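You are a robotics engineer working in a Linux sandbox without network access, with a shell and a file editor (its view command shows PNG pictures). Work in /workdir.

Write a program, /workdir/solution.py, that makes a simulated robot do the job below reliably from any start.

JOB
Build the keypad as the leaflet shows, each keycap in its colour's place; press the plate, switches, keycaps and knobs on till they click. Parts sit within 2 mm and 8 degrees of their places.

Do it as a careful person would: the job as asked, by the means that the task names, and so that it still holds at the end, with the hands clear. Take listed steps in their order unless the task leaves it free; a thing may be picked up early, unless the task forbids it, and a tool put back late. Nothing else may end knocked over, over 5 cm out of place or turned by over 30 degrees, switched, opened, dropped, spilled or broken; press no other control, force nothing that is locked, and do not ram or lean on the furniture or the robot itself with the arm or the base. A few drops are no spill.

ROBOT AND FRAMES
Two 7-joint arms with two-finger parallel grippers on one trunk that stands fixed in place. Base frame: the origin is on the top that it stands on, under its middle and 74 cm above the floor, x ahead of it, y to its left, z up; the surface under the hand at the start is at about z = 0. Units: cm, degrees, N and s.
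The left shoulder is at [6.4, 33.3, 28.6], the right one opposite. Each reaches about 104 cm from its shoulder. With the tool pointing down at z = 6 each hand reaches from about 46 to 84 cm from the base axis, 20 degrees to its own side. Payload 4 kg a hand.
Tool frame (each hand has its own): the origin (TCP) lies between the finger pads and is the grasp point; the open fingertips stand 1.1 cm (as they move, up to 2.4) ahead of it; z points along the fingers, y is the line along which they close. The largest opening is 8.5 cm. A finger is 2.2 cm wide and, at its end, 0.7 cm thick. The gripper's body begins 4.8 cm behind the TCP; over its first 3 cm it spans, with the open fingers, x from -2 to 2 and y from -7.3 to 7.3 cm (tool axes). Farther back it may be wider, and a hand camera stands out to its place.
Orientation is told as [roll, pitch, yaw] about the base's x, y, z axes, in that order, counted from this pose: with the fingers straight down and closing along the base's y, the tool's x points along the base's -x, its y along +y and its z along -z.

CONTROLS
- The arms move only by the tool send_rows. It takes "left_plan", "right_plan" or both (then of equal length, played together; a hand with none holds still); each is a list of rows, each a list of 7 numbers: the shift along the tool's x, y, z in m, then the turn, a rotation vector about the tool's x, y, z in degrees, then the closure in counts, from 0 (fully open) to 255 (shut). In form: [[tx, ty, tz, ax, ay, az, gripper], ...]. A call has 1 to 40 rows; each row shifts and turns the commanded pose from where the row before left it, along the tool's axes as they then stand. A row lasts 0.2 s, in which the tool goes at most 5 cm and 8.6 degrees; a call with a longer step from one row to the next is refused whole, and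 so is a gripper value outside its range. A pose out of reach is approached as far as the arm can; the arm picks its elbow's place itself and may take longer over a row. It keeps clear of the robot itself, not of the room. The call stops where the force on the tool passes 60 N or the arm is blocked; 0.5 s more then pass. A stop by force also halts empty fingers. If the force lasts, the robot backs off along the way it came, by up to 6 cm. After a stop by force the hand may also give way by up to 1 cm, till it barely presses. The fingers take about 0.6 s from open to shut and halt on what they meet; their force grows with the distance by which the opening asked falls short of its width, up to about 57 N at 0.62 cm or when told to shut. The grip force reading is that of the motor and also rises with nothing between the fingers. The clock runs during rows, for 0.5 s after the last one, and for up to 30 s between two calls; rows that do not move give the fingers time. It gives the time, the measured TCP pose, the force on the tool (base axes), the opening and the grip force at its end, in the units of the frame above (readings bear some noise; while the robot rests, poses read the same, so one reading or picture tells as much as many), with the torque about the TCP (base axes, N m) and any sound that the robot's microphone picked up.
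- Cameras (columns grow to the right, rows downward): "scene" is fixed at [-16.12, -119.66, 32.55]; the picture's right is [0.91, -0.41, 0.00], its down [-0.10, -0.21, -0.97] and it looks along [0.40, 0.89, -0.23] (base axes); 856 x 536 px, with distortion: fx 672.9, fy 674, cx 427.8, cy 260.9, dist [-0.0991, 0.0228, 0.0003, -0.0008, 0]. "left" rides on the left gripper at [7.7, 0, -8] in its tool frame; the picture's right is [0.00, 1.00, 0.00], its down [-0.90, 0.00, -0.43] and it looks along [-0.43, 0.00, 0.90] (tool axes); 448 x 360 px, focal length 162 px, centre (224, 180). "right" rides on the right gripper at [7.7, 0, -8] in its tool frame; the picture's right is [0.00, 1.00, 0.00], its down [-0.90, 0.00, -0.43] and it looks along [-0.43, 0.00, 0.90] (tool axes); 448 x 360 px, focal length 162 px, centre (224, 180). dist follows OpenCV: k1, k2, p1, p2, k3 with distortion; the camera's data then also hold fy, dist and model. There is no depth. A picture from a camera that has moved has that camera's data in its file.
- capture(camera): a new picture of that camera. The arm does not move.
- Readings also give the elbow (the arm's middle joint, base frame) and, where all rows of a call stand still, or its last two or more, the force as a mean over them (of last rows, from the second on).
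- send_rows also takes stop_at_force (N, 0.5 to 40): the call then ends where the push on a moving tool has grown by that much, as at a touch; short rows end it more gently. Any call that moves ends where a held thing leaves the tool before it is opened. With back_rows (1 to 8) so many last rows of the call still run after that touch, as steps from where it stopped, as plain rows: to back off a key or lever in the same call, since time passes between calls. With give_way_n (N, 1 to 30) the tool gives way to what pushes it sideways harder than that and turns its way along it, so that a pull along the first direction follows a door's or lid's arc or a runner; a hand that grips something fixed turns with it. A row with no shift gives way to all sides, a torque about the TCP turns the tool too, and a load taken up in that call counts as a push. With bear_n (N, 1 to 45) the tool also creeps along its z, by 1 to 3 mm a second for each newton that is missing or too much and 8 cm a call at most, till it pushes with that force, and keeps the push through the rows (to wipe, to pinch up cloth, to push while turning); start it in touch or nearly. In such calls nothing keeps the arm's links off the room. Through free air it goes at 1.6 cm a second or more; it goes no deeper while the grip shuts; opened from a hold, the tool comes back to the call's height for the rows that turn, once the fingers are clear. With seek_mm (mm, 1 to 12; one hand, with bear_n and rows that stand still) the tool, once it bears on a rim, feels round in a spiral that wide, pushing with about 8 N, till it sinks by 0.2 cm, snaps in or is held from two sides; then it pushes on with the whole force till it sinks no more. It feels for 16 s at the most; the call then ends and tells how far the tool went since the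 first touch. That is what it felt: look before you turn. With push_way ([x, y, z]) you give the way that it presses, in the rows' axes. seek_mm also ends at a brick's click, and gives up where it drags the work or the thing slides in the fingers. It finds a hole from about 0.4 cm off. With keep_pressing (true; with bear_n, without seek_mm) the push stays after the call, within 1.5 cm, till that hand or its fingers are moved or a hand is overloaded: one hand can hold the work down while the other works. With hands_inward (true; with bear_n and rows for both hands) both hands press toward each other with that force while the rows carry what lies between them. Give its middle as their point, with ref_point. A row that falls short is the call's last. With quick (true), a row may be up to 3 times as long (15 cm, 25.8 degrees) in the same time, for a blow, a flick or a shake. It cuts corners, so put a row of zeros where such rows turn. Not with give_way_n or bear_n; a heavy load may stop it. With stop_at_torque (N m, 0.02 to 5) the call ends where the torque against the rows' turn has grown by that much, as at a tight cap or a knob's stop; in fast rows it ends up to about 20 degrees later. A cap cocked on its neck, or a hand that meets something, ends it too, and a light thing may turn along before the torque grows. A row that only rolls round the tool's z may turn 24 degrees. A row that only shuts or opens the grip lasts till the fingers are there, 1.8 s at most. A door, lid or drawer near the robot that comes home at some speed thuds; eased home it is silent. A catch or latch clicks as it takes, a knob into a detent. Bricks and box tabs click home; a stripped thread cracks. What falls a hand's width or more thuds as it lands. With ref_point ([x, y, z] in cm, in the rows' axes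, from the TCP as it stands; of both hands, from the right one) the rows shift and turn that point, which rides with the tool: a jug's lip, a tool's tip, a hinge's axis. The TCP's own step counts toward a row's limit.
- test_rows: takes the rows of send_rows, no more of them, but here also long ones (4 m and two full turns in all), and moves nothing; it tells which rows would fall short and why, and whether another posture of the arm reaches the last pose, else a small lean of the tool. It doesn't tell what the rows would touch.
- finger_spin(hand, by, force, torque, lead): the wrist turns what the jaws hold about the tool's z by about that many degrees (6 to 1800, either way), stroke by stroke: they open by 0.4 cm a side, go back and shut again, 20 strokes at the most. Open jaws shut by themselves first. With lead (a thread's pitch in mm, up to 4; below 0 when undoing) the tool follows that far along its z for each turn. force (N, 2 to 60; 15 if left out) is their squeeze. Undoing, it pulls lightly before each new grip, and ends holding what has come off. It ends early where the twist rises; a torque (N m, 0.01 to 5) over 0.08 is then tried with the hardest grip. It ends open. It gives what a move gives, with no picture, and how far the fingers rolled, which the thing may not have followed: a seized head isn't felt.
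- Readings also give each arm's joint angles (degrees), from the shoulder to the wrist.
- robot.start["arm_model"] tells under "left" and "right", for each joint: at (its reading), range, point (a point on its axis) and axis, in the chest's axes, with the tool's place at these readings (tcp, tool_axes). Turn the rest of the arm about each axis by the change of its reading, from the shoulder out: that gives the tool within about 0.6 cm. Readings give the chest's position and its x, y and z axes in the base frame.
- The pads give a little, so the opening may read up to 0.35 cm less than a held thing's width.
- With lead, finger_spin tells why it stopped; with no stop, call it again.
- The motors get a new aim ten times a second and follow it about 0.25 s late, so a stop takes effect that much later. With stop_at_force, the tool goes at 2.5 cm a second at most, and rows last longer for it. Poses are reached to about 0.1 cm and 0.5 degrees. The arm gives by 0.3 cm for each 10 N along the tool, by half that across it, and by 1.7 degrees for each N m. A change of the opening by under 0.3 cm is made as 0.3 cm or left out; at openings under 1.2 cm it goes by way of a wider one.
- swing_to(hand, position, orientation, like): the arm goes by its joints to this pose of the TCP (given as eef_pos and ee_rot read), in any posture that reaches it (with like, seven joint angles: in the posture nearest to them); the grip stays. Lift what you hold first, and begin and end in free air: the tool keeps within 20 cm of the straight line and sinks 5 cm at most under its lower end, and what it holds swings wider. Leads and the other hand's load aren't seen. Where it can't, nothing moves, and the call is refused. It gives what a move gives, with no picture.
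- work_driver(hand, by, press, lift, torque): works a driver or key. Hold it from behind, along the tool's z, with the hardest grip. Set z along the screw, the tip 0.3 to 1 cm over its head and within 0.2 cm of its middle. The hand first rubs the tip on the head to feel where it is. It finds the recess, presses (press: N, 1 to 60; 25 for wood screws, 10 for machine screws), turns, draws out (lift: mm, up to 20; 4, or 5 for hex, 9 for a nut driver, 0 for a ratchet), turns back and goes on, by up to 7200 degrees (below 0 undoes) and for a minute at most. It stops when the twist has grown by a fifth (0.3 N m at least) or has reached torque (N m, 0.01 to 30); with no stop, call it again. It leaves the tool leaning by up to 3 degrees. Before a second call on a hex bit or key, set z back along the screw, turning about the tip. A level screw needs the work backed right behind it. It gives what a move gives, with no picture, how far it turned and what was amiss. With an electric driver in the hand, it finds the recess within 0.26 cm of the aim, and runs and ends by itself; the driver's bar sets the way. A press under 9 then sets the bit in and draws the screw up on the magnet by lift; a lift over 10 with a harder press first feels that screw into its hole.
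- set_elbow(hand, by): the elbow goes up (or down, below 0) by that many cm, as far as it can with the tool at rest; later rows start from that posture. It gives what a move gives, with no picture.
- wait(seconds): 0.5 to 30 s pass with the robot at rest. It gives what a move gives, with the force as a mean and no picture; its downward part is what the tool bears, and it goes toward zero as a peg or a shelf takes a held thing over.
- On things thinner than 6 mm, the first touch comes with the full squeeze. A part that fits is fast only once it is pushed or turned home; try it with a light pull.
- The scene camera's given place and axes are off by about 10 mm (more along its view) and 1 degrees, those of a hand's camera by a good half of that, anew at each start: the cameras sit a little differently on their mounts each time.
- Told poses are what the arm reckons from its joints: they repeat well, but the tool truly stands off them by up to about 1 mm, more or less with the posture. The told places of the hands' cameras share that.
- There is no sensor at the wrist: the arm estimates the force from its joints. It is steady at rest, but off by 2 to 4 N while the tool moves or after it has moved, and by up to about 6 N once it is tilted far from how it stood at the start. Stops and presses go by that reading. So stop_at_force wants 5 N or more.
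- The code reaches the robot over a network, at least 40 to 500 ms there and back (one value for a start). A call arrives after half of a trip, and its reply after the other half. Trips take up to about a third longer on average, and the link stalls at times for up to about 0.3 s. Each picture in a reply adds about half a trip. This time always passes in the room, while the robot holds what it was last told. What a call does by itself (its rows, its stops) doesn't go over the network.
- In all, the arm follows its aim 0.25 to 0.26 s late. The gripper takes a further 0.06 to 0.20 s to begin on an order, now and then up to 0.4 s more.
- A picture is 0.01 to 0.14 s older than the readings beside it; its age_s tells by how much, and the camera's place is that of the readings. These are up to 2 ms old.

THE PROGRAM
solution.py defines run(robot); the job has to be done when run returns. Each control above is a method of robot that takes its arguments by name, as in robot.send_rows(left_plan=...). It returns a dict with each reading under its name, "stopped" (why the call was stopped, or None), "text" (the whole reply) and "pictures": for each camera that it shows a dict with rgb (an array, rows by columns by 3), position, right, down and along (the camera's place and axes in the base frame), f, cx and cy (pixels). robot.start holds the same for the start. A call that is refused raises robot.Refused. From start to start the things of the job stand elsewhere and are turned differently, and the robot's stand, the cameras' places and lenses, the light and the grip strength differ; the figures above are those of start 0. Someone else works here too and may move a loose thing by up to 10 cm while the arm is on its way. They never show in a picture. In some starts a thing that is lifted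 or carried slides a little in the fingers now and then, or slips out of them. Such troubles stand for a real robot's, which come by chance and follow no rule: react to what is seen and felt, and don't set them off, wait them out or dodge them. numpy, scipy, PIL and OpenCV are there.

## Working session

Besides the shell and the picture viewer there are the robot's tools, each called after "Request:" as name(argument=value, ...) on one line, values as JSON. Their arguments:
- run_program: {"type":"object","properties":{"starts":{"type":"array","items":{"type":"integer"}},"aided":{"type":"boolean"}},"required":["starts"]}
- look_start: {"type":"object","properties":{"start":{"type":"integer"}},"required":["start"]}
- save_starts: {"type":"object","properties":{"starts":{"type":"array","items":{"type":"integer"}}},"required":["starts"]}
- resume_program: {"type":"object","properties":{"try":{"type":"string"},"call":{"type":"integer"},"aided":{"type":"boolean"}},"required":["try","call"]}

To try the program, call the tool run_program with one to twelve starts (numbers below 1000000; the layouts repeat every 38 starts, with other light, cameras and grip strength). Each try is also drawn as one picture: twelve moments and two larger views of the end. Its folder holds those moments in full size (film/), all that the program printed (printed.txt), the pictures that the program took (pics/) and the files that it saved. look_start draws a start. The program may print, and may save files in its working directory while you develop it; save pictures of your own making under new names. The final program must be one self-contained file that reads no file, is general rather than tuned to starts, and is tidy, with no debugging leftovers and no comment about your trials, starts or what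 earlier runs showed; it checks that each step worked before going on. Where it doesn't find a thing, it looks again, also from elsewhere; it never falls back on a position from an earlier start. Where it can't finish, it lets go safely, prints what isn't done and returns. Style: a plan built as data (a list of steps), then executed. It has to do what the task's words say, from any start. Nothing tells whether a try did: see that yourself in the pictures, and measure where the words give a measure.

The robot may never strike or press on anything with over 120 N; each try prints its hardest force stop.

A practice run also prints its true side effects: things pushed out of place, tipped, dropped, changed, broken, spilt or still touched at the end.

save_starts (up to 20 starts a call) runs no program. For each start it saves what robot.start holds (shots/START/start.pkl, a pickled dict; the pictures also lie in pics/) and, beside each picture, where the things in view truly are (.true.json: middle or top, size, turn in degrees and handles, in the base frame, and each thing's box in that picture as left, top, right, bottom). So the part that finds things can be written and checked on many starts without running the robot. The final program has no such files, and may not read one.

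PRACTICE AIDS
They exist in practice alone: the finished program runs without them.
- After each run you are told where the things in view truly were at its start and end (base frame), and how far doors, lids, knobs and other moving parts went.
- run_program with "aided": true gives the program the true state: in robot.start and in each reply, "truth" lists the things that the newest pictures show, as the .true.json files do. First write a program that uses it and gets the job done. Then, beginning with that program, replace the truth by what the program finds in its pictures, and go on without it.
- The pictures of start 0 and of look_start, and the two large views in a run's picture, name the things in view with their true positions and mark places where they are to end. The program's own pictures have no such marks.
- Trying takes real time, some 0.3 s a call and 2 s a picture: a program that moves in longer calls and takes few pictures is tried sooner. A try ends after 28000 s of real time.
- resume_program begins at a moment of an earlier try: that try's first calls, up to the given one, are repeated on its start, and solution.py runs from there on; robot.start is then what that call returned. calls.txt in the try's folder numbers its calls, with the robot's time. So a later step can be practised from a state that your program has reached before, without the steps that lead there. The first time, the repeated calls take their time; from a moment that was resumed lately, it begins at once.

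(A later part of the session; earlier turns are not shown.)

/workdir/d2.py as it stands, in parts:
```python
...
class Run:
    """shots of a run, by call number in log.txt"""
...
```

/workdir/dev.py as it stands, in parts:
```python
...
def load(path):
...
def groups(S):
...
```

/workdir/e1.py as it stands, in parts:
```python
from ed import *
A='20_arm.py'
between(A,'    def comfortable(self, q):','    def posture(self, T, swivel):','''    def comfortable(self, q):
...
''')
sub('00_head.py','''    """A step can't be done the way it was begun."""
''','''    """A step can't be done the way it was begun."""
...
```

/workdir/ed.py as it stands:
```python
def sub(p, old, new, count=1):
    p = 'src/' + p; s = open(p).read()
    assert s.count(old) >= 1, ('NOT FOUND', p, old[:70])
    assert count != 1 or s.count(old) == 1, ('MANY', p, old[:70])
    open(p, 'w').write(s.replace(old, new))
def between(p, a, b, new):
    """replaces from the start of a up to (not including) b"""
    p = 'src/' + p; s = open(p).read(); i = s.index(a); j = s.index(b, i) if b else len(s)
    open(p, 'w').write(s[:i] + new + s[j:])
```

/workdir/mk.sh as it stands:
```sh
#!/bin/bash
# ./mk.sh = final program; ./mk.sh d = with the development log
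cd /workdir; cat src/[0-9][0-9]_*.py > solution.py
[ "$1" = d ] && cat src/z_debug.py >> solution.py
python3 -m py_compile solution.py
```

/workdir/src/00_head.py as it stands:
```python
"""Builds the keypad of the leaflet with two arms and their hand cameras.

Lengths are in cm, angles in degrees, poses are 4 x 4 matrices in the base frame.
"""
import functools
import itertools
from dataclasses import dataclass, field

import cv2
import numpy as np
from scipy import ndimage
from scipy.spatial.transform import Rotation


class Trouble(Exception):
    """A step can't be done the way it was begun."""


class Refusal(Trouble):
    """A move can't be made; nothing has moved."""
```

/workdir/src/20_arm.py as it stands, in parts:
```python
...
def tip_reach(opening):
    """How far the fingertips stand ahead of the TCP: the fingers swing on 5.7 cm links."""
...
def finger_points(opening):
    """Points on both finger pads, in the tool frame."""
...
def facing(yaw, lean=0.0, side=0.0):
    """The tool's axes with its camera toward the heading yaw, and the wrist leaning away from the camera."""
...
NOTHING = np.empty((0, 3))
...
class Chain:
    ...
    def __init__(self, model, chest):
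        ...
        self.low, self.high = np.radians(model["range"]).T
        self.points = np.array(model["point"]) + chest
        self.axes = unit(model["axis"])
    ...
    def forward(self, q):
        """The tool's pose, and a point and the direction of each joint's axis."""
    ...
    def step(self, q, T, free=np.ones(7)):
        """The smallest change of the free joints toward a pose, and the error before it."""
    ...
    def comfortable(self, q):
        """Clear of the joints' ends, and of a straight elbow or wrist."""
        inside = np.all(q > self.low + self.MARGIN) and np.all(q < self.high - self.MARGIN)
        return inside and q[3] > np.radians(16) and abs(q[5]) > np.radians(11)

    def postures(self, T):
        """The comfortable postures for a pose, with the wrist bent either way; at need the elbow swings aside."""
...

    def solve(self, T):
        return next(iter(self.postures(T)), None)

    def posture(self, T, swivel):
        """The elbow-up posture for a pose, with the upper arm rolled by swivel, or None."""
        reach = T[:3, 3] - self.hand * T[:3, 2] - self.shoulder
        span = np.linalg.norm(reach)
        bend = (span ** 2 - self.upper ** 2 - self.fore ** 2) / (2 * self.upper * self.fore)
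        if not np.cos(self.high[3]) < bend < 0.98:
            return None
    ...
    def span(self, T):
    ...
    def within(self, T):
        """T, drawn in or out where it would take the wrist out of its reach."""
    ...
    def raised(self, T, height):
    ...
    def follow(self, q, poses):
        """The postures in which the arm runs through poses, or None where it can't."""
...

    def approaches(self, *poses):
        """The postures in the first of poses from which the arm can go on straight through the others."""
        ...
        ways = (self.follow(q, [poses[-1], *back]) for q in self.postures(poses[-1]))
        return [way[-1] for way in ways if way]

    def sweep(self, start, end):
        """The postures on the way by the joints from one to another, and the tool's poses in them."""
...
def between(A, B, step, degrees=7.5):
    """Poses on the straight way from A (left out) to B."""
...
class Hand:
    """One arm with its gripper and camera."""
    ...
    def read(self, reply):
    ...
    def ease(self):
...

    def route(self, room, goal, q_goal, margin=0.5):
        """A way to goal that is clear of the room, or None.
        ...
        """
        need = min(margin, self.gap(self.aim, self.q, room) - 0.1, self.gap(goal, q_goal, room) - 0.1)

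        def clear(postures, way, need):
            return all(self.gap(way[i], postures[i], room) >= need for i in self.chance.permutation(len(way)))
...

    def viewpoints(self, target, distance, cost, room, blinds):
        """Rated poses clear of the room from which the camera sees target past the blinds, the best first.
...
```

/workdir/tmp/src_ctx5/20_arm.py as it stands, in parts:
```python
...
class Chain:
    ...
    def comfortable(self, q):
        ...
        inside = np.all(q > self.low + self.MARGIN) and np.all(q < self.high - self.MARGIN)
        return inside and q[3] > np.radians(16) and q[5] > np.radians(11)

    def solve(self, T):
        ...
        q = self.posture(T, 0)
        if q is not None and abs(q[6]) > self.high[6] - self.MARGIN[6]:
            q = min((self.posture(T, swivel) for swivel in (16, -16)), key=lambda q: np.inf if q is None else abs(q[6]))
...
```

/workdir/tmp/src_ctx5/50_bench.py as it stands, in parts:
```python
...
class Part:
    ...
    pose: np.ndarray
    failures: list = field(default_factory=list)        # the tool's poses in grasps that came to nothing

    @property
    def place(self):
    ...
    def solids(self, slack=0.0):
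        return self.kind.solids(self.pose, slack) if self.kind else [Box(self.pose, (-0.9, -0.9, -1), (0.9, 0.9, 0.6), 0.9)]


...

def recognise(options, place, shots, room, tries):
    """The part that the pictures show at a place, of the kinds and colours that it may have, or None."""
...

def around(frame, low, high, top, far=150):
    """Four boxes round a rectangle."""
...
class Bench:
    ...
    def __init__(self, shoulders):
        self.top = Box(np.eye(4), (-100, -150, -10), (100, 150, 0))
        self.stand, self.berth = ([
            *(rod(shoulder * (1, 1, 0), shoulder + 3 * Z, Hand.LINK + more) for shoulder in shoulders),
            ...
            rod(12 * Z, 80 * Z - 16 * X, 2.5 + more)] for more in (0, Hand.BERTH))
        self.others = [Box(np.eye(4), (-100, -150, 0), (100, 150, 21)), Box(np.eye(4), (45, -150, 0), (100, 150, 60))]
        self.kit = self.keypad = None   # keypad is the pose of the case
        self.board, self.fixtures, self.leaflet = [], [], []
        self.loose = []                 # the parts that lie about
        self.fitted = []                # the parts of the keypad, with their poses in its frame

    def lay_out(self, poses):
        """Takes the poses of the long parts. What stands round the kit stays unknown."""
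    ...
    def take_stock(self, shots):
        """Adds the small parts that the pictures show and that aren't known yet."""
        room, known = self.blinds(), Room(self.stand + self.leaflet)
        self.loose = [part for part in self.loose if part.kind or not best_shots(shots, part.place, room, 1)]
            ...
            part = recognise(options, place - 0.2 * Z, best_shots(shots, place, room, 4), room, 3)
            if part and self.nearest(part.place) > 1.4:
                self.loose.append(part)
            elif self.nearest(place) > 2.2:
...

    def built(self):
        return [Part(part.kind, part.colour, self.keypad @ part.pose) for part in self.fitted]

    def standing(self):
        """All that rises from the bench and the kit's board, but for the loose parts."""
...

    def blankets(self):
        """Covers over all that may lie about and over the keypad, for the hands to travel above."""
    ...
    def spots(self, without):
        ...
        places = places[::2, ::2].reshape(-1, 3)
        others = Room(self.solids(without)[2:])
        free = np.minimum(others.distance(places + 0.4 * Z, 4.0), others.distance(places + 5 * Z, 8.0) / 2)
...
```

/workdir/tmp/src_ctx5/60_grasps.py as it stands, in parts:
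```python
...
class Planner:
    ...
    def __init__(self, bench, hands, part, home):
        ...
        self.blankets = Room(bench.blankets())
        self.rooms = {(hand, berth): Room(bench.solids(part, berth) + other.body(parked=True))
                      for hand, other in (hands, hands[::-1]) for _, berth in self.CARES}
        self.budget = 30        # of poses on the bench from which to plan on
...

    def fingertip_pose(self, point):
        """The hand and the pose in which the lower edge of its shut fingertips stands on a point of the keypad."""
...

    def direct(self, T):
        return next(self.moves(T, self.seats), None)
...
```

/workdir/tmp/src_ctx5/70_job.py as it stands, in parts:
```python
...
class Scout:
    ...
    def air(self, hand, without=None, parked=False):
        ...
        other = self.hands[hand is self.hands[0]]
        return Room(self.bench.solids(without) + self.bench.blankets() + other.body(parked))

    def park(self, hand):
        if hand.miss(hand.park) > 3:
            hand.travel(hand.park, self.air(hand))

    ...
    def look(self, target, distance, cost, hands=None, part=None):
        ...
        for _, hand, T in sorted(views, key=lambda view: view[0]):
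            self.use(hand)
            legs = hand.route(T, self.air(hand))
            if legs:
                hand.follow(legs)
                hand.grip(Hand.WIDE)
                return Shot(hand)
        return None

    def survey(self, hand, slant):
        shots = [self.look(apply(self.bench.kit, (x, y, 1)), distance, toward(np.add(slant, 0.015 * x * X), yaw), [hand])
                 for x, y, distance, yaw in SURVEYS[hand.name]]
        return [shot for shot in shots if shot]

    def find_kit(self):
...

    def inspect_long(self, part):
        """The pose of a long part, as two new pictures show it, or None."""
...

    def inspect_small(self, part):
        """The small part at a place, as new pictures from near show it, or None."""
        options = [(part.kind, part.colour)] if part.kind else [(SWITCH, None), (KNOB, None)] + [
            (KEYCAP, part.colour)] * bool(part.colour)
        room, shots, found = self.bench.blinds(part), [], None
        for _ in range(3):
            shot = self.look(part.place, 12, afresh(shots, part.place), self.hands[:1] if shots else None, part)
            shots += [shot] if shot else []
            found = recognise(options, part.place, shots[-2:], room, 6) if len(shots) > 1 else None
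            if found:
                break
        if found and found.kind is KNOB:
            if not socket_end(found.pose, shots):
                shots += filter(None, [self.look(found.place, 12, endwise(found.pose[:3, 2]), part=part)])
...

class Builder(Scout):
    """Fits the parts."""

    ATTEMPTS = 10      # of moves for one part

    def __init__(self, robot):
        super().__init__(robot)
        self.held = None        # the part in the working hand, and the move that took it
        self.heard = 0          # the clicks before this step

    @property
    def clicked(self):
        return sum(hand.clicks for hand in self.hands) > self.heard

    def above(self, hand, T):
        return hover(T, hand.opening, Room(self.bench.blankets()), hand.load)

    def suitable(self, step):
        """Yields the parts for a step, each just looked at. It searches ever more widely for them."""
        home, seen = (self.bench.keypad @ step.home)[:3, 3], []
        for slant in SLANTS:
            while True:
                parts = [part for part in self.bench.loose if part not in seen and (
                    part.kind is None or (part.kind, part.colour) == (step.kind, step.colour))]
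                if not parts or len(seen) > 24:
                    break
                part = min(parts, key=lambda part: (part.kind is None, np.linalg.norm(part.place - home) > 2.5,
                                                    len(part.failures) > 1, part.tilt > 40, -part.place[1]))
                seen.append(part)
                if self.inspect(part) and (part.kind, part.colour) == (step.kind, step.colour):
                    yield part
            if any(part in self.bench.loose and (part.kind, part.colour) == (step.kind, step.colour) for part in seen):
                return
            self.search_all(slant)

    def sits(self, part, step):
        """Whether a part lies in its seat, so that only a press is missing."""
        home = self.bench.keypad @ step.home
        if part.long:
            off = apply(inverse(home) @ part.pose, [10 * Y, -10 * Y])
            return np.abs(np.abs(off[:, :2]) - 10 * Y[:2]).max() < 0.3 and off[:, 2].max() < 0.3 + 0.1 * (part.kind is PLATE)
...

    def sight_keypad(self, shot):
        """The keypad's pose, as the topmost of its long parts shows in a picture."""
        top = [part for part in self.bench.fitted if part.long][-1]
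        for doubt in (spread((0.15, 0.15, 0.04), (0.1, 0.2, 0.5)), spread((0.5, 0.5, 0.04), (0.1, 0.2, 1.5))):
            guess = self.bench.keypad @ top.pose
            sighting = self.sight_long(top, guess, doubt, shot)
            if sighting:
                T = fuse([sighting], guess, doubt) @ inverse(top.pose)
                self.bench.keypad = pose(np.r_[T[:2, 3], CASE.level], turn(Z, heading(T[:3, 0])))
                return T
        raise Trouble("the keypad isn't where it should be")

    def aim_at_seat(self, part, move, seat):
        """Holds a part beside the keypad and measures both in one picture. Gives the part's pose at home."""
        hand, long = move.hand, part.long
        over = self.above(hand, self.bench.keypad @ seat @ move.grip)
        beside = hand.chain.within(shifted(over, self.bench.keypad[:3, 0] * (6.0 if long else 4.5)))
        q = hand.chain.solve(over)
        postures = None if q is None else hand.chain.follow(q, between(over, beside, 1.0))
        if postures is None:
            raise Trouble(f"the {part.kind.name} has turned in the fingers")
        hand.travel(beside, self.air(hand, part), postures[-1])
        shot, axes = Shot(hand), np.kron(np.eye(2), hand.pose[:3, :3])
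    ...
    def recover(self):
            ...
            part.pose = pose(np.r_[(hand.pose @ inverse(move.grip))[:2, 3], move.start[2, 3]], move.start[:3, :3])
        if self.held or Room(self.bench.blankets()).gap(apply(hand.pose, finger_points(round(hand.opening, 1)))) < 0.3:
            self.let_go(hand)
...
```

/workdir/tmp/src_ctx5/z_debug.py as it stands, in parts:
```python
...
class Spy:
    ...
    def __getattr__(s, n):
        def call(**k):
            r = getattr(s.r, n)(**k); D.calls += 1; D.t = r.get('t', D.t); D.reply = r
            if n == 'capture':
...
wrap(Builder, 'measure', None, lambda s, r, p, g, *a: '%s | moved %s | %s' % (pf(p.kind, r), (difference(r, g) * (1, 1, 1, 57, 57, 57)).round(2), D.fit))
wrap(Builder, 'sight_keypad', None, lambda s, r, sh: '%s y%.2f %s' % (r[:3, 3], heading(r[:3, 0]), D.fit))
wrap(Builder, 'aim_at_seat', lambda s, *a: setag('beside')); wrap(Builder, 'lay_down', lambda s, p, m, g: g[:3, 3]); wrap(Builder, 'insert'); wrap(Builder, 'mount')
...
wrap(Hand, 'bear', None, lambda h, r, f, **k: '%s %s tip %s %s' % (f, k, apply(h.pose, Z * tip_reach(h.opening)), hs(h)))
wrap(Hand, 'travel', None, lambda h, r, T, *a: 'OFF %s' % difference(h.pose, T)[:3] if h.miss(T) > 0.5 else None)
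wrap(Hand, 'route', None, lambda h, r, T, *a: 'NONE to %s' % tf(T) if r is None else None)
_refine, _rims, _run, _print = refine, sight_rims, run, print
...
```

```bash
cd /workdir && cat > e2.py <<'E'
from ed import *
A='20_arm.py'; B='50_bench.py'; G='60_grasps.py'; J='70_job.py'
sub(A,"        return [way[-1] for way in ways if way]\n","        return [way[-1] for way in ways if way] or self.postures(poses[0])\n")
sub(A,'''        need = min(margin, self.gap(self.aim, self.q, room) - 0.1, self.gap(goal, q_goal, room) - 0.1)

''','''        spare = self.gap(goal, q_goal, room)
        if spare < -0.3:
            return None
        need = min(margin, self.gap(self.aim, self.q, room) - 0.1, spare - 0.1)

''')
# bench
sub(B,'''    failures: list = field(default_factory=list)        # the tool's poses in grasps that came to nothing
''','''    failures: list = field(default_factory=list)        # the tool's poses in grasps that came to nothing
    presses: int = 0                                    # how often it was pressed in its seat without a click
''')
sub(B,'''        return self.kind.solids(self.pose, slack) if self.kind else [Box(self.pose, (-0.9, -0.9, -1), (0.9, 0.9, 0.6), 0.9)]
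''','''        if self.kind:
            return self.kind.solids(self.pose, slack)
        return [Box(self.pose, (-0.9, -0.9, -1), (0.9, 0.9, 0.6), 0.9)]


def alike(a, b):
    return (a.kind, a.colour) == (b.kind, b.colour)
''')
between(B,'def recognise(options','def around(frame','''def main_hue(shots, place):
    """The hue of which the pictures show the most round a place, or None if they show little of any."""
    points = place + skin((-0.5, -0.5, 0), (0.5, 0.5, 0.3), 0.25)
    shares = np.mean([sample(shot.tints, shot.project(points)).mean(0)[-len(HUES):] for shot in shots], 0)
    return list(HUES)[shares.argmax()] if shares.max() > 0.2 else None


def recognise(options, place, shots, room, tries, likely=None):
    """The part that the pictures show at a place, of the kinds and colours that it may have, or None."""
    fits = [(search(kind, colour, shots, place, room, tries)[0], kind, colour) for kind, colour in options if shots]
    parts = [(fit.score + 0.3 * (kind is likely), Part(kind, colour, fit.pose))
             for fit, kind, colour in fits if fit.convincing]
    return max(parts, key=lambda rated: rated[0])[1] if parts else None


''')
between(B,'''        self.stand, self.berth = ([''','''        self.others = [Box(np.eye(4), (-100, -150, 0), (100, 150, 21))''','''        self.shoulders = shoulders
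''')
sub(B,'''        self.others = [Box(np.eye(4), (-100, -150, 0), (100, 150, 21)), Box(np.eye(4), (45, -150, 0), (100, 150, 60))]
''','''        self.others = [Box(np.eye(4), (x, -150, 0), (100, 150, top)) for x, top in ((-100, 21), (45, 60))]
''')
sub(B,'''    def lay_out(self, poses):''','''    def stand(self, more=0.0):
        """The robot's fixed parts, taken so much wider."""
        return [*(rod(shoulder * (1, 1, 0), shoulder + 3 * Z, Hand.LINK + more) for shoulder in self.shoulders),
                Box(np.eye(4), (-13, -6.5 - more, 0), (7.5 + more, 6.5 + more, 13 + more)),
                rod(12 * Z, 80 * Z - 16 * X, 2.5 + more)]

    def lay_out(self, poses):''')
sub(B,"Room(self.stand + self.leaflet)","Room(self.stand() + self.leaflet)")
sub(B,'''            if part and self.nearest(part.place) > 1.4:
''','''            if part and self.nearest(part.place) > 1.4 and room.gap(apply(part.pose, part.kind.points)) < 0.45:
''')
between(B,'    def standing(self):','    def blankets(self):','''    def ground(self, sunk=0.0):
        return [Box(shifted(box.pose, -sunk * Z), -box.half, box.half) for box in [self.top] + self.board]

    def things(self, without=None, slack=0.0):
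        """All that rises from the bench and the kit's board."""
        return (self.stand(Hand.BERTH + 1.5 * slack) + self.others + self.fixtures + self.leaflet
                + [solid for part in self.built() for solid in part.solids()]
                + [solid for part in self.loose if part is not without for solid in part.solids(slack)])

    def blinds(self, without=None):
        """What is known to hide a part."""
        parts = [part for part in self.built() + self.loose if part.kind and part is not without]
        return Room(self.ground() + self.stand() + self.fixtures + self.leaflet
                    + [solid for part in parts for solid in part.solids()])

''')
sub(B,"others = Room(self.solids(without)[2:])","others = Room(self.things(without))")
# planner
sub(G,'''        self.rooms = {(hand, berth): Room(bench.solids(part, berth) + other.body(parked=True))
''','''        ground = bench.ground(CLEARANCE * (part.kind is CIRCUIT_BOARD))     # so thin that the fingers need all of it
        self.rooms = {(hand, berth): Room(ground + bench.things(part, berth) + other.body(parked=True))
''')
between(G,'    def fingertip_pose(self, point):','    def direct(self, T):','''    def fingertip_pose(self, hand, point):
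        """A pose in which the lower edge of a hand's shut fingertips stands on a point of the keypad, or None."""
        options = []
        for yaw, lean in itertools.product((90, 270, 60, 120, 240, 300), (*range(10, 46, 5), *range(-45, -9, 5))):
            R = self.home[:3, :3] @ facing(yaw, lean)
            T = pose(point - R @ (-0.85 * np.sign(lean), 0, tip_reach(0)), R)
            options.append((abs(lean) + 0.3 * apart(T, hand.aim)[1] + 20 * bool(yaw % 90)
                            + 2 * max(hand.chain.span(T) - 66, 0), T))
        return next((T for _, T in sorted(options, key=lambda option: option[0])
                     if self.workable(hand, shifted(T, 0.3 * Z), 0.0, self.CARES[0][1], 0.5)), None)

''')
# scout
sub(J,"return Room(self.bench.solids(without) + self.bench.blankets() + other.body(parked))",
      "return Room(self.bench.ground() + self.bench.things(without) + self.bench.blankets() + other.body(parked))")
sub(J,"hand.travel(hand.park, self.air(hand))","hand.travel(self.air(hand), hand.park)")
between(J,'''            self.use(hand)
            legs = hand.route''','    def survey(self','''            try:
                self.use(hand)
                hand.travel(self.air(hand), T)
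                hand.grip(Hand.WIDE)
                return Shot(hand)
            except Refusal:
                continue
            except Trouble as trouble:
                print("on the way to a view:", trouble)
                break
        return None

''')
between(J,'    def inspect_small(self, part):','        if found and found.kind is KNOB:','''    def inspect_small(self, part):
        """The small part at a place, as new pictures from near show it, or None."""
        room, shots, found = self.bench.blinds(part), [], None
        for _ in range(3):
            shot = self.look(part.place, 12, afresh(shots, part.place), self.hands[:1] if shots else None, part)
            shots += [shot] if shot else []
            if len(shots) > 1:
                colours = {part.colour, main_hue(shots, part.place)} - {None}
                options = [(SWITCH, None), (KNOB, None)] + [(KEYCAP, colour) for colour in sorted(colours)]
                found = recognise(options, part.place, shots[-2:], room, 6, part.kind)
            if found:
                break
''')
between(J,'class Builder(Scout):',None,'''class Builder(Scout):
    """Fits the parts."""

    ATTEMPTS = 12       # of moves for one part

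    def __init__(self, robot):
        super().__init__(robot)
        self.steps = leaflet_steps([None] * len(KEYS))      # what is still to do
        self.held = None        # the part in the working hand, and the move that took it
        self.heard = 0          # the clicks before this step
        self.slants = []        # the searches of the whole bench that are left for this step
        self.ruled_out = []     # what was looked at for this step, and is something else

    @property
    def clicked(self):
        return sum(hand.clicks for hand in self.hands) > self.heard

    def above(self, hand, T):
        return hover(T, hand.opening, Room(self.bench.blankets()), hand.load)

    def surplus(self, part):
        """Whether more such parts are known than are needed, so that one of them must be something else."""
        return sum(alike(part, other) for other in self.bench.loose) > sum(alike(part, step) for step in self.steps)

    def suitable(self, step):
        """Yields the parts for a step, each just looked at. Where it knows none, it searches for them."""
        home, seen = (self.bench.keypad @ step.home)[:3, 3], []
        while len(seen) < 30:
            parts = [part for part in self.bench.loose if part not in seen + self.ruled_out
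                     and (alike(part, step) or not step.kind.long and self.surplus(part))]
            if parts:
                part = min(parts, key=lambda part: (
                    not alike(part, step), part.colour != step.colour, part.kind is None,
                    np.linalg.norm(part.place - home) > 2.5, len(part.failures) > 1, part.tilt > 40, -part.place[1]))
                seen.append(part)
                if self.inspect(part) and alike(part, step):
                    yield part
                else:
                    self.ruled_out.append(part)
            elif self.slants and not any(alike(part, step) for part in self.bench.loose):
                self.search_all(self.slants.pop(0))
                self.ruled_out, seen = [], []
            else:
                break

    def sits(self, part, step, height=None):
        """Whether a part lies in its seat, so low that only a press is missing."""
        home = self.bench.keypad @ step.home
        if part.long:
            ends = apply(inverse(home) @ part.pose, [10 * Y, -10 * Y])
            return (np.abs(np.abs(ends[:, :2]) - 10 * Y[:2]).max() < 0.3
                    and ends[:, 2].max() < (height or 0.3 + 0.1 * (part.kind is PLATE)))
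        off = difference(part.kind.symmetric(part.pose, home), home)
        return (np.linalg.norm(off[:2]) < 0.3 and off[2] < (height or HOLDS[part.kind].caught + 0.15)
                and np.degrees(np.linalg.norm(off[3:])) < 18)

    def measure(self, part, guess, doubt, shot, shifts=(0,), least=2.2):
        """The pose of a part near a guess, in one picture. It may also stand higher by one of the shifts."""
        if part.long:
            sightings = [self.sight_long(part, shifted(guess, shift * Z), doubt, shot) for shift in shifts]
            if any(sightings):
                return fuse([max(filter(None, sightings), key=lambda s: s.match)], guess, doubt)
        else:
            room = self.bench.blinds(part)
            fits = [refine(part.kind, part.colour, [shot], guess, doubt, room, shifted(guess, shift * Z))
                    for shift in shifts]
            fit = max(fits, key=lambda fit: fit.score + 0.3 * (fit is fits[0]))
            if fit.score > least:
                return fit.pose
        raise Trouble(f"the {part.kind.name} isn't where it should be")

    def take(self, part, move):
        hand, name = move.hand, part.kind.name
        self.use(hand)
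        part.pose, part.presses = move.start, 0
        T = part.pose @ move.grip
        part.failures.append(T)
        hand.grip(move.opening)
        hand.travel(self.air(hand), self.above(hand, T), T)
        doubt = spread((0.12, 0.12, 0.03), (0.3, 0.3, 0.5) if part.long else (1, 1, 2.5))
        seen = self.measure(part, part.pose, doubt, Shot(hand))
        if apart(seen, part.pose)[0] > 0.35:
            raise Trouble(f"the {name} has moved")
        part.pose = seen
        T = part.pose @ move.grip
        hand.reach(self.above(hand, T), 0.1)
        if hand.feel(T, 8, 0.3):
            if hand.miss(T) > 0.25:
                raise Trouble(f"the fingers meet something by the {name}")
        elif hand.miss(T) > 0.1:
            hand.reach(T, 0.1)
        grip = inverse(part.pose) @ hand.pose
        hand.grip(move.hold.asked)
        if not move.hold.asked + 0.07 < hand.opening < max(move.opening - 0.3, move.hold.width + 0.3):
            raise Trouble(f"the fingers miss the {name}")
        grip[:3, 3] -= grip[:3, 1] * (grip[:3, 1] @ (grip[:3, 3] - move.grip[:3, 3]))      # they have centred it
        self.held, move.grip = (part, move), grip
        hand.load = apply(inverse(grip), part.kind.points)
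        hand.line(self.above(hand, shifted(hand.aim, 0.3 * Z)), 1.0)

    def let_go(self, hand):
        """Opens the fingers and lifts them clear."""
        hand.grip(hand.opening + 0.85)
        self.held, hand.load = None, NOTHING
        hand.line(self.above(hand, hand.aim), 1.0)

    def lay_down(self, part, move, goal):
        hand, T = move.hand, goal @ move.grip
        hand.travel(self.air(hand, part), self.above(hand, T), T)
        hand.feel(T, 6, 0.3)
        self.let_go(hand)

    def aim_at_seat(self, part, move, seat):
        """Holds a part beside the keypad and measures both in one picture. Gives the part's pose at home."""
        hand, T = move.hand, self.bench.keypad @ seat @ move.grip
        over, aside = self.above(hand, T), self.bench.keypad[:3, 0] * (6.0 if part.long else 4.5)
        try:
            hand.travel(self.air(hand, part), hand.chain.within(shifted(over, aside)), over, T)
        except Refusal:
            hand.travel(self.air(hand, part), hand.chain.within(shifted(over, -aside)), over, T)
        shot, axes, guess = Shot(hand), np.kron(np.eye(2), hand.pose[:3, :3]), hand.pose @ inverse(move.grip)
        play = (spread((0.2, 0.05, 0.1), (2, 3, 0.3)) if part.long else
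                spread((0.05, 0.03, 0.05), (3 if part.kind is SWITCH else 1.5, 3, 1)))
        doubt = axes @ play @ axes.T + spread((0, 0, 0.13), 0)        # a part that slides, slides down
        part.pose = self.measure(part, guess, doubt, shot, (0, -0.3, 0.25), 1.2)
        if part.kind is KNOB:
            part.pose = KNOB.symmetric(part.pose, guess)
        move.grip = inverse(part.pose) @ hand.pose
        hand.load = apply(inverse(move.grip), part.kind.points)
        return self.sight_keypad(shot) @ seat

    def insert(self, part, move):
        """Sets a held part into its seat."""
        hand, hold, seat = move.hand, move.hold, inverse(self.bench.keypad) @ move.goal

        def caught():
            return (hand.pose @ inverse(move.grip))[2, 3] - home[2, 3] <= hold.caught or self.clicked

        for _ in range(3 if part.long else 1):
            home = self.aim_at_seat(part, move, seat)
            T = home @ move.grip
            hand.line(self.above(hand, T))
            hand.reach(shifted(T, Z * (hold.caught + 0.65)), 0.06)
            hand.feel(shifted(T, -0.05 * Z), 6, 0.12)
            if not caught() and part.kind is not SWITCH:
                hand.bear(10, seek_mm=3)
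                hand.ease()
            if caught():
                part.pose = shifted(home, Z * 0.2 * (part.kind in (SWITCH, PLATE)))
                return
            hand.line(self.above(hand, hand.aim), 1.0)
        raise Trouble(f"the {part.kind.name} doesn't go in")

    def press(self, hand, sideways):
        """Presses down, harder each time, until a part clicks or the arm's give turns too much of it sideways."""
        before = hand.force
        for force in (10, 16, 23, 31, 38, 45):
            if self.clicked or np.linalg.norm((hand.force - before)[:2]) > sideways or hand.bear(force):
                break
        hand.ease()

    def press_with_fingertips(self, part, step):
        """The nearer arm is the stiffer one and does the hard pressing; a switch is light enough for either."""
        planner = Planner(self.bench, self.hands, part, self.bench.keypad @ step.home)
        top = apply(part.pose, Z * part.kind.points[:, 2].max())
        by_distance = sorted(self.hands, key=lambda hand: np.linalg.norm(top - hand.chain.shoulder))
        for hand in list(self.hands) if part.kind is SWITCH else by_distance:
            T = None if self.clicked else planner.fingertip_pose(hand, top)
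            if T is not None:
                self.use(hand)
                hand.grip(0)
                hand.travel(self.air(hand), self.above(hand, T), T)
                hand.reach(shifted(T, 0.7 * Z), 0.08)
                hand.feel(shifted(T, -0.4 * Z), 6, 0.15)
                self.press(hand, 20 if hand is by_distance[0] else 7)
                hand.line(self.above(hand, hand.aim), 1.0)

    def mount(self, part, move, step):
        """Takes a part to the keypad and lets it go there. A keycap or knob is pressed on while it is held."""
        hand = move.hand
        self.insert(part, move)
        if part.kind in (KEYCAP, KNOB):
            self.press(hand, 6)
        self.let_go(hand)
        hand.grip(max(hand.opening, 4.0))
        shot = Shot(hand)
        if part.long:
            part.pose = self.measure(part, part.pose, spread((0.1, 0.1, 0.25), (2, 2, 0.5)), shot)
        else:
            self.sight_keypad(shot)
            part.pose = self.measure(part, part.pose, spread(0.1, 5), shot)
        if not self.sits(part, step):
            raise Trouble(f"the {part.kind.name} doesn't sit right")

    def put_back(self, part, move):
        """Lays a held part where it lay; failing that, it sets it down where the hand is."""
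        hand = move.hand
        try:
            hand.line(self.above(hand, shifted(hand.aim, 0.3 * Z)), 1.0)
            self.lay_down(part, move, move.start)
            part.pose = move.start
        except Trouble:
            if self.held and hand.opening > move.hold.asked + 0.07:
                hand.feel(shifted(hand.aim, -Z * apply(hand.aim, hand.load)[:, 2].min()), 6, 0.3)

    def recover(self):
        """Gets the working hand clear and empty."""
        hand = self.hands[0]
        hand.ease()
        if self.held:
            hand.send([hand.aim])
            if hand.opening > self.held[1].hold.asked + 0.07:
                self.put_back(*self.held)
        if self.held:
            part, move = self.held
            part.pose = pose(np.r_[(hand.pose @ inverse(move.grip))[:2, 3], move.start[2, 3]], move.start[:3, :3])
        tips = apply(hand.pose, finger_points(round(hand.opening, 1)))
        if self.held or not self.bench.fitted or Room(self.bench.blankets()).gap(tips) < 0.3:
            self.let_go(hand)

    def advance(self, step):
        """Makes one move toward a step. Gives the part once it is fitted."""
        blocked = False
        if self.bench.astray:
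            self.find_keypad()
        for part in self.suitable(step):
            if part.presses > 1 and self.sits(part, step, 0.12):
                return part
            if part.presses > 1 or not self.sits(part, step):
                move = Planner(self.bench, self.hands, part, self.bench.keypad @ step.home).first_move(part.pose)
                if move is None:
                    blocked = True
                    continue
                self.take(part, move)
                if move.rest is not None:
                    self.lay_down(part, move, move.goal)
                    part.pose = move.rest
                    part.failures.clear()
                    return None
                self.mount(part, move, step)
            if part.kind is not CIRCUIT_BOARD and not self.clicked:
                self.press_with_fingertips(part, step)
                if not self.clicked:
                    part.presses += 1
                    raise Trouble(f"the {part.kind.name} doesn't click")
            return part
        raise Trouble(f"no hand gets at the {step.kind.name}" if blocked else f"the {step.kind.name} isn't to be found")

    def fit(self, step):
        """Does a step, or raises Trouble."""
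        self.heard, self.slants, self.ruled_out = sum(hand.clicks for hand in self.hands), list(SLANTS), []
        for _ in range(self.ATTEMPTS):
            try:
                part = self.advance(step)
            except Trouble as trouble:
                print(f"{step}: {trouble}")
                with contextlib.suppress(Trouble):
                    self.recover()
                continue
            if part:
                self.bench.loose.remove(part)
                self.bench.fitted.append(Part(part.kind, part.colour, step.home))
                return
        raise Trouble(f"the {step} can't be fitted")

    def build(self):
        self.steps = leaflet_steps(self.get_to_know())
        while self.steps:
            self.fit(self.steps[0])
            del self.steps[0]

    def withdraw(self):
        """Lets go and takes both hands clear of the work."""
        with contextlib.suppress(Trouble):
            self.recover()
        for hand in self.hands:
            with contextlib.suppress(Trouble):
                self.park(hand)


def run(robot):
    builder = Builder(robot)
    try:
        builder.build()
    except Trouble as trouble:
        print(trouble)
    builder.withdraw()
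    print("not done: " + ", ".join(map(str, builder.steps)) if builder.steps else "the keypad is built")
''')
sub(J,'''    def inspect_long(self, part):''','''    def sight_keypad(self, shot):
        """The keypad's pose, as the topmost of its long parts shows in a picture."""
        top = self.bench.topmost()
        for doubt in (spread((0.15, 0.15, 0.04), (0.1, 0.2, 0.5)), spread((0.5, 0.5, 0.04), (0.1, 0.2, 1.5))):
            guess = self.bench.keypad @ top.pose
            sighting = shot and self.sight_long(top, guess, doubt, shot)
            self.bench.astray = not sighting
            if sighting:
                T = fuse([sighting], guess, doubt) @ inverse(top.pose)
                self.bench.keypad = pose(np.r_[T[:2, 3], CASE.level], turn(Z, heading(T[:3, 0])))
                return T
        raise Trouble("the keypad isn't where it should be")

    def find_keypad(self):
        """Looks for the keypad from high above, and then from near."""
        top, shot = self.bench.topmost(), self.look(self.bench.keypad[:3, 3], 34, toward(Z))
        T = shot and spot_long_part(top.kind.name, shot, CASE.level + top.place[2])
        if T is not None and np.linalg.norm((T - self.bench.keypad)[:2, 3]) > 0.7:
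            self.bench.keypad = T @ inverse(top.pose)
        self.sight_keypad(self.look(apply(self.bench.keypad, 2.5 * Z), 18, toward(Z)))

    def inspect_long(self, part):''')
sub(B,'''        self.kit = self.keypad = None   # keypad is the pose of the case
''','''        self.kit = self.keypad = None   # keypad is the pose of the case
        self.astray = False             # whether the keypad has been missed there
''')
sub(B,'''    def built(self):''','''    def topmost(self):
        """The last long part of the keypad."""
        return [part for part in self.fitted if part.long][-1]

    def built(self):''')
sub('00_head.py','import functools','import contextlib\nimport functools')
sub(J,"if self.held or not self.bench.fitted or Room","if self.held or Room")
D='z_debug.py'
sub(D,"wrap(Hand, 'travel', None, lambda h, r, T, *a:","wrap(Hand, 'swing', None, lambda h, r, q: 'POSTURE OFF %s' % np.degrees(h.q - q).round() if np.abs(h.q - q).max() > .2 else None)\nwrap(Hand, 'travel', None, lambda h, r, room, T, *a:")
sub(D,"wrap(Hand, 'route', None, lambda h, r, T, *a:","wrap(Hand, 'route', None, lambda h, r, room, T, *a:")
sub(D,"wrap(Builder, 'sight_keypad'","wrap(Scout, 'find_keypad', lambda s: ''); wrap(Scout, 'sight_keypad'")
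sub(D,"            r = getattr(s.r, n)(**k); D.calls += 1;","            try: r = getattr(s.r, n)(**k)\n            except s.Refused as e: log('! REFUSED', n, str(e)[:200]); raise\n            D.calls += 1;")
E
python3 e2.py && ./mk.sh d && grep -n "\.solids(\|\.berth\|\.stand\b\|standing(" src/[0-9]*.py | grep -v "part.solids\|def " 
```

```text
src/50_bench.py:219:            return self.kind.solids(self.pose, slack)
src/50_bench.py:312:        room, known = self.blinds(), Room(self.stand() + self.leaflet)
src/50_bench.py:344:        return (self.stand(Hand.BERTH + 1.5 * slack) + self.others + self.fixtures + self.leaflet
src/50_bench.py:351:        return Room(self.ground() + self.stand() + self.fixtures + self.leaflet
src/60_grasps.py:185:            goals += [self.stage(self.hold, shifted(standing(kind, sign * tilt), drop * Z), standing(kind, sign * rest),
src/70_job.py:125:                       for solid in other.solids(0.05)])
```

```bash
cd /workdir && cat > t42.py <<'E'
exec(open('d2.py').read())
import re
from multiprocessing import Pool
cv2.setNumThreads(1)
KN={'key switch':SWITCH,'square keycap':KEYCAP,'encoder knob':KNOB}
def job(name):
    r=Run(name); out=[]
    b=Bench([np.array([6.4,33.3,28.6]),np.array([6.4,-33.3,28.6])]); K=pose((21.7,-43,1)); b.lay_out({'case':K,'circuit board':K,'plate':K}); b.leaflet=[]; b.loose=[]
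    room=b.blinds(); groups={}
    for d in r.S:
        if d['tag'].startswith('inspect') and d['tag'].split()[1] in('switch','keycap','knob'): groups.setdefault(d['tag'],[]).append(d)
    for tag,ds in list(groups.items())[:22]:
        place=np.array(tag.split('[')[1].strip(']').split(),float); shots=[r.shot(d) for d in ds[:2]]
        C=[t for t in ds[0]['truth'] if t['name'] in KN]
        if len(shots)<2 or not C: continue
        t=min(C,key=lambda t:np.linalg.norm(place-t['centre']))
        if np.linalg.norm(place-t['centre'])>1: continue
        points = place + skin((-0.5, -0.5, 0), (0.5, 0.5, 0.3), 0.25)
        sh=np.mean([sample(s.tints,s.project(points)).mean(0)[-6:] for s in shots],0); hue=main_hue(shots,place)
        sc={k.name:search(k,c,shots,place,room,6)[0].score for k,c in[(SWITCH,None),(KNOB,None)]+[(KEYCAP,hue)]*bool(hue)}
        own=sc.get(KN[t['name']].name,-9); oth=max(v for k,v in sc.items() if k!=KN[t['name']].name)
        out.append((name,ds[0]['call'],KN[t['name']].name,t.get('tilt'),round(own,1),round(oth,1),hue,np.sort(sh)[::-1][:2].round(2).tolist()))
    return out
if __name__=='__main__':
    R=sum(Pool(2).map(job,['021_start%d'%i for i in(1,2,3,4,5,6,7,23)]),[])
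    pickle.dump(R,open('tmp/t42.pkl','wb')); print(len(R))
    for o in sorted(R,key=lambda o:o[4]-o[5])[:8]: print(*o)
    print('caps'); 
    for o in sorted([o for o in R if o[2]=='keycap'],key=lambda o:o[7][0]-o[7][1])[:6]: print(*o)
E
time ./py t42.py
```

```text
122
021_start2 193 switch 31 5.8 4.5 None [0.17000000178813934, 0.0]
021_start4 148 switch 0 5.3 3.8 red [0.23999999463558197, 0.0]
021_start5 377 switch 31 5.6 4.1 None [0.12999999523162842, 0.0]
021_start1 265 switch 107 4.7 3.1 None [0.009999999776482582, 0.0]
021_start7 343 switch 107 6.4 4.8 None [0.0, 0.0]
021_start6 166 switch 0 4.6 2.9 red [0.23000000417232513, 0.0]
021_start1 131 switch 0 6.0 4.3 red [0.2199999988079071, 0.0]
021_start2 162 switch 29 5.8 4.1 None [0.18000000715255737, 0.0]
caps
021_start4 610 keycap 0 5.7 0.4 orange [0.5199999809265137, 0.07999999821186066]
021_start1 452 keycap 0 3.5 1.6 yellow [0.5, 0.0]
021_start6 630 keycap 0 5.4 0.6 orange [0.5199999809265137, 0.0]
021_start1 645 keycap 0 5.9 0.2 orange [0.7599999904632568, 0.09000000357627869]
021_start4 431 keycap 0 5.4 0.1 yellow [0.7400000095367432, 0.019999999552965164]
021_start4 404 keycap 0 7.8 0.2 green [0.75, 0.0]
real	6m32.414s
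user	12m27.728s
sys	0m8.226s
```

```bash
cd /workdir && cat > t35.py <<'E'
exec(open('d2.py').read())
def setup(n,k):
    st=pickle.load(open('shots/%d/start.pkl'%n,'rb'))
    class R: start=st
    sc=Scout(R); h=sc.hands[k]; sc.hands.reverse() if k else 0
    K=pose((21.7,-43,1)); sc.bench.lay_out({'case':K,'circuit board':K,'plate':K}); sc.bench.others=sc.bench.others[:1]; sc.bench.leaflet=leaflet_solids(pose((35.4,-43,0)),.3); sc.bench.loose=[]
    o=sc.hands[1]; o.pose=o.park; o.q=o.chain.solve(o.park); return sc,h
sc,h=setup(4,0)
G=pose((34.82,-14.3,3.8),facing(76,25)); A=shifted(G,3*Z); T=pose((21.87,-35.01,6.35),facing(120,25)); O=shifted(T,2*Z); B=shifted(O,4.5*X); h.opening=2.
for q in h.chain.approaches(A,G):
    h.aim=h.pose=A; h.q=q; print('from',np.degrees(q).round())
    for g in h.chain.approaches(B,O,T):
        t=time.time(); r=h.route(sc.air(h),B,g); print(np.degrees(g).round(),r and (r[0][:3,3],np.degrees(r[1]).round()),round(time.time()-t,1))
E
./py t35.py
```

```text
from [  8.  29.  -6. 140.  90. -19. -29.]
[-39.  29. -17. 132. -10.  41. 152.] None 0.8
```

```bash
cd /workdir && cat >> t35.py <<'E'
room=sc.air(h); g=h.chain.approaches(B,O,T)[0]
for height in (7.5,12,16,21,27):
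    top,over=(h.chain.raised(X_,height) for X_ in(A,B)); rise,des=between(A,top,1.5),between(B,over,1.5)
    up,down=h.chain.follow(h.q,rise),h.chain.follow(g,des)
    print(height,up and np.degrees(up[-1]).round(),down and np.degrees(down[-1]).round(),up and min(h.gap(a,b,room) for a,b in zip(rise,up)),down and min(h.gap(a,b,room) for a,b in zip(des,down)))
    if up and down:
        P,W=h.chain.sweep(up[-1],down[-1]); print('  ',[(round(h.gap(w,p,room),1),w[:3,3].round().astype(int).tolist()) for p,w in list(zip(P,W))[::9]])
print([np.degrees(h.chain.posture(G,s)).round() for s in(0,16,-16)])
E
./py t35.py
```

```text
from [  8.  29.  -6. 140.  90. -19. -29.]
[-39.  29. -17. 132. -10.  41. 152.] None 0.9
7.5 [  8.  27.  -6. 139.  95. -19. -34.] [-39.  29. -17. 132. -10.  41. 152.] 1.8357389279567347 2.0
   [(np.float64(1.8), [35, -14, 8]), (np.float64(-1.0), [39, -20, 7]), (np.float64(-5.1), [42, -26, 6]), (np.float64(-5.1), [41, -32, 6]), (np.float64(-3.4), [39, -37, 5]), (np.float64(-0.5), [35, -40, 5]), (np.float64(-0.3), [31, -41, 5]), (np.float64(0.2), [28, -39, 6]), (np.float64(1.9), [26, -36, 8])]
12 [ 13.  18.  -0. 137. 119. -25. -61.] [-40.  23. -17. 130. -11.  49. 152.] 2.0 2.0
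   [(np.float64(2.0), [35, -14, 12]), (np.float64(0.2), [41, -18, 12]), (np.float64(-3.1), [45, -24, 13]), (np.float64(-5.1), [47, -30, 12]), (np.float64(-5.1), [46, -37, 12]), (np.float64(-3.8), [43, -42, 11]), (np.float64(-0.3), [38, -44, 10]), (np.float64(2.0), [33, -44, 9]), (np.float64(2.0), [29, -42, 9]), (np.float64(2.0), [27, -38, 11])]
16 [ 17.  11.   4. 134. 133. -32. -77.] [-41.  16. -18. 127. -11.  58. 151.] 2.0 2.0
   [(np.float64(2.0), [35, -14, 16]), (np.float64(-0.5), [42, -16, 17]), (np.float64(-4.9), [48, -21, 18]), (np.float64(-8.3), [51, -28, 19]), (np.float64(-8.6), [51, -36, 19]), (np.float64(-5.9), [49, -42, 17]), (np.float64(-2.3), [44, -47, 16]), (np.float64(2.0), [38, -48, 14]), (np.float64(2.0), [32, -46, 13]), (np.float64(2.0), [28, -42, 14]), (np.float64(2.0), [26, -36, 15])]
21 [ 19.   4.   7. 129. 144. -41. -90.] [-43.  10. -18. 122. -12.  69. 150.] 2.0 2.0
   [(np.float64(2.0), [35, -14, 21]), (np.float64(-1.0), [43, -15, 23]), (np.float64(-7.0), [50, -19, 26]), (np.float64(-12.0), [55, -25, 28]), (np.float64(-13.8), [56, -34, 28]), (np.float64(-12.2), [55, -42, 27]), (np.float64(-7.4), [50, -48, 25]), (np.float64(-2.2), [44, -51, 22]), (np.float64(2.0), [37, -51, 20]), (np.float64(2.0), [31, -47, 18]), (np.float64(2.0), [27, -41, 19])]
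27 [  20.   -2.    7.  121.  152.  -52. -101.] [-43.   4. -18. 115. -13.  82. 150.] 2.0 2.0
   [(np.float64(2.0), [35, -14, 27]), (np.float64(-1.2), [43, -13, 31]), (np.float64(-8.5), [51, -16, 35]), (np.float64(-14.8), [57, -22, 38]), (np.float64(-17.7), [60, -31, 40]), (np.float64(-17.3), [60, -41, 39]), (np.float64(-13.3), [56, -49, 37]), (np.float64(-6.5), [49, -54, 33]), (np.float64(-0.7), [42, -54, 29]), (np.float64(2.0), [35, -51, 25]), (np.float64(2.0), [29, -45, 24]), (np.float64(2.0), [27, -37, 26])]
[array([  13.,   35.,    0.,  141., -108.,   23.,  170.]), array([   1.,   36.,  -16.,  141., -119.,   15., -178.]), array([  25.,   35.,   16.,  141., -103.,   32.,  165.])]
```

```bash
cd /workdir && cat > e3.py <<'E'
from ed import *
A='20_arm.py'
sub(A,"abs(q[5]) > np.radians(11)","q[5] > np.radians(11)")
between(A,'    def postures(self, T):','    def posture(self, T, swivel):','''    def solve(self, T):
        """A comfortable posture for a pose, or None. Where the hand's roll runs out, the elbow swings aside."""
        q = self.posture(T, 0)
        if q is not None and abs(q[6]) > self.high[6] - self.MARGIN[6]:
            others = [self.posture(T, swivel) for swivel in (16, -16)]
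            q = min(others, key=lambda q: np.inf if q is None else abs(q[6]))
        return q if q is not None and self.comfortable(q) else None

''')
between(A,'    def approaches(self, *poses):','    def sweep(self','''    def approach(self, *poses):
        """A posture in the first of poses, from which the arm can go on straight through the others if any can."""
        q = self.solve(poses[-1])
        back = [T for A, B in zip(poses[::-1], poses[-2::-1]) for T in between(A, B, 1.0)]
        way = None if q is None else self.follow(q, back)
        return way[-1] if way else self.solve(poses[0])

''')
between(A,'    def route(self, room, goal','    def viewpoints(','''    def clear(self, postures, way, room, need):
        return all(self.gap(way[i], postures[i], room) >= need for i in self.chance.permutation(len(way)))

    def detour(self, starts, ends, room, need):
        """Postures that lead by the joints from one of starts to one of ends, or None. Two trees grow till they meet."""
        def free(a, b):
            return self.clear(*self.chain.sweep(a, b), room, need)

        def nearest(tree, q):
            return min(tree, key=lambda branch: np.linalg.norm(branch[-1] - q))

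        trees = [[q] for q in starts], [[q] for q in ends]
        for k, scatter in enumerate(np.radians(np.linspace(5, 50, 500))):
            aim = starts[0] + (ends[0] - starts[0]) * self.chance.uniform() + self.chance.normal(0, scatter, 7)
            aim = np.clip(aim * (1, 1, 0.2, 1, 1, 1, 1), *self.chain.limits)
            branch = nearest(trees[k % 2], aim)
            via = branch[-1] + (aim - branch[-1]) * min(1, self.chance.uniform(0.3, 3) / np.abs(aim - branch[-1]).max())
            if free(branch[-1], via):
                trees[k % 2].append(branch + [via])
                out, back = (nearest(tree, via) for tree in trees)
                if free(out[-1], back[-1]):
                    stations = out + back[::-1]
                    for i in range(len(stations) - 2, 0, -1):
                        if free(stations[i - 1], stations[i + 1]):
                            del stations[i]
                    return stations
        return None

    def route(self, room, goal, q_goal, margin=0.5):
        """A way to goal that is clear of the room, or None.

        It goes straight to a pose, on by the joints through some postures, and then straight to goal.
        """
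        spare = self.gap(goal, q_goal, room)
        if spare < -0.3:
            return None
        need = min(margin, self.gap(self.aim, self.q, room) - 0.1, spare - 0.1)
        if np.abs(q_goal - self.q).max() < np.radians(50):
            way = between(self.aim, goal, 1.0, 4.0)
            postures = self.chain.follow(self.q, way)
            if postures and np.abs(postures[-1] - q_goal).max() < 0.25 and self.clear(postures, way, room, need):
                return self.aim, []
        ends = []
        for height in (7.5, 9.0, 12.0, 16.0, 21.0, 27.0):
            top, over = (self.chain.raised(T, height) for T in (self.aim, goal))
            rise, descent = between(self.aim, top, 1.5), between(goal, over, 1.5)
            up, down = self.chain.follow(self.q, rise), self.chain.follow(q_goal, descent)
            if up and down and self.clear(up + down, rise + descent, room, need):
                wanted = min(margin + 0.8, self.gap(top, up[-1], room), self.gap(over, down[-1], room)) - 0.1
                if self.clear(*self.chain.sweep(up[-1], down[-1]), room, wanted):
                    return top, [down[-1]]
                ends.append((top, up[-1], down[-1], wanted))
        if ends:
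            tops, ups, downs, wanted = zip(*(end for end in ends if end[3] > max(end[3] for end in ends) - 0.1))
            stations = self.detour(ups, downs, room, min(wanted))
            if stations:
                return next(top for top, up in zip(tops, ups) if up is stations[0]), stations[1:]
        return None

    def travel(self, room, goal, *onward):
        """Goes to goal, into a posture from which it can go on straight through the onward poses."""
        q_goal = self.chain.approach(goal, *onward)
        route = None if q_goal is None else self.route(room, goal, q_goal)
        if route is None:
            raise Refusal(f"the {self.name} hand finds no free way")
        top, stations = route
        if self.miss(top) > 0.3:
            self.line(top, 3.0)
        for q in stations:
            self.swing(q)
        if self.miss(goal) > 0.3 or apart(self.pose, goal)[1] > 1:
            self.line(goal, 3.0)

''')
sub(A,'''        self.points = np.array(model["point"]) + chest''','''        self.limits = self.low + self.MARGIN, self.high - self.MARGIN
        self.points = np.array(model["point"]) + chest''')
sub(A,'''        inside = np.all(q > self.low + self.MARGIN) and np.all(q < self.high - self.MARGIN)
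''','''        inside = np.all(q > self.limits[0]) and np.all(q < self.limits[1])
''')
sub(A,"abs(q[6]) > self.high[6] - self.MARGIN[6]","abs(q[6]) > self.limits[1][6]")
E
python3 e3.py && python3 - <<'E'
s=open('t35.py').read().split("for q in h.chain.approaches")[0]
s+='''
g=h.chain.approach(B,O,T); q=h.chain.posture(A,0); room=sc.air(h)
for q in (q, np.radians([8,29,-6,140,90,-19,-29])):
  for rep in range(3):
    h.aim=h.pose=h.chain.forward(q)[0]; h.q=q
    t=time.time(); r=h.route(room,B,g); print(np.degrees(q).round(),r and (r[0][:3,3],np.degrees(r[1]).round().tolist(),[h.chain.forward(p)[0][:3,3].round().tolist() for p in r[1]]),round(time.time()-t,1))
'''
open('t35.py','w').write(s)
E
./py t35.py
```

```text
[ 13.  28.   0. 140. -91.  22. 151.] (array([ 34.82, -14.3 ,   7.5 ]), [[-39.0, 29.0, -17.0, 132.0, -10.0, 41.0, 152.0]], [[26.0, -35.0, 8.0]]) 0.0
[ 13.  28.   0. 140. -91.  22. 151.] (array([ 34.82, -14.3 ,   7.5 ]), [[-39.0, 29.0, -17.0, 132.0, -10.0, 41.0, 152.0]], [[26.0, -35.0, 8.0]]) 0.0
[ 13.  28.   0. 140. -91.  22. 151.] (array([ 34.82, -14.3 ,   7.5 ]), [[-39.0, 29.0, -17.0, 132.0, -10.0, 41.0, 152.0]], [[26.0, -35.0, 8.0]]) 0.0
[  8.  29.  -6. 140.  90. -19. -29.] (array([ 34.45, -14.66,   7.5 ]), [[54.0, -27.0, -4.0, 135.0, 50.0, 12.0, 34.0], [-1.0, 16.0, -5.0, 142.0, 32.0, 17.0, 45.0], [-26.0, 20.0, -1.0, 136.0, 10.0, 28.0, 129.0], [-39.0, 29.0, -17.0, 132.0, -10.0, 41.0, 152.0]], [[30.0, -3.0, 43.0], [34.0, -35.0, 9.0], [28.0, -45.0, 9.0], [26.0, -35.0, 8.0]]) 1.0
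[  8.  29.  -6. 140.  90. -19. -29.] (array([ 34.45, -14.66,   7.5 ]), [[48.0, -10.0, 8.0, 143.0, 71.0, 30.0, 54.0], [-26.0, 18.0, 1.0, 134.0, 34.0, 36.0, 76.0], [-39.0, 29.0, -17.0, 132.0, -10.0, 41.0, 152.0]], [[40.0, -24.0, 26.0], [25.0, -54.0, 11.0], [26.0, -35.0, 8.0]]) 1.6
[  8.  29.  -6. 140.  90. -19. -29.] (array([ 34.45, -14.66,   7.5 ]), [[40.0, 24.0, 2.0, 143.0, 78.0, -13.0, -30.0], [0.0, 1.0, -10.0, 137.0, -32.0, 58.0, 112.0], [-40.0, 28.0, -17.0, 132.0, -10.0, 42.0, 152.0]], [[27.0, -7.0, 8.0], [19.0, -16.0, 20.0], [26.0, -35.0, 9.0]]) 1.2
```

```bash
cd /workdir && python3 - <<'E'
from ed import *
sub('20_arm.py','''            tops, ups, downs, wanted = zip(*(end for end in ends if end[3] > max(end[3] for end in ends) - 0.1))
            stations = self.detour(ups, downs, room, min(wanted))
''','''            wanted = max(end[3] for end in ends) - 0.1
            tops, ups, downs, _ = zip(*(end for end in ends if end[3] > wanted))
            stations = self.detour(ups, downs, room, wanted)
''')
sub('z_debug.py',"wrap(Hand, 'swing',","wrap(Hand, 'detour', None, lambda h, r, *a: r and len(r))\nwrap(Hand, 'swing',")
E
./mk.sh d
echo ok
```

```text
ok
```

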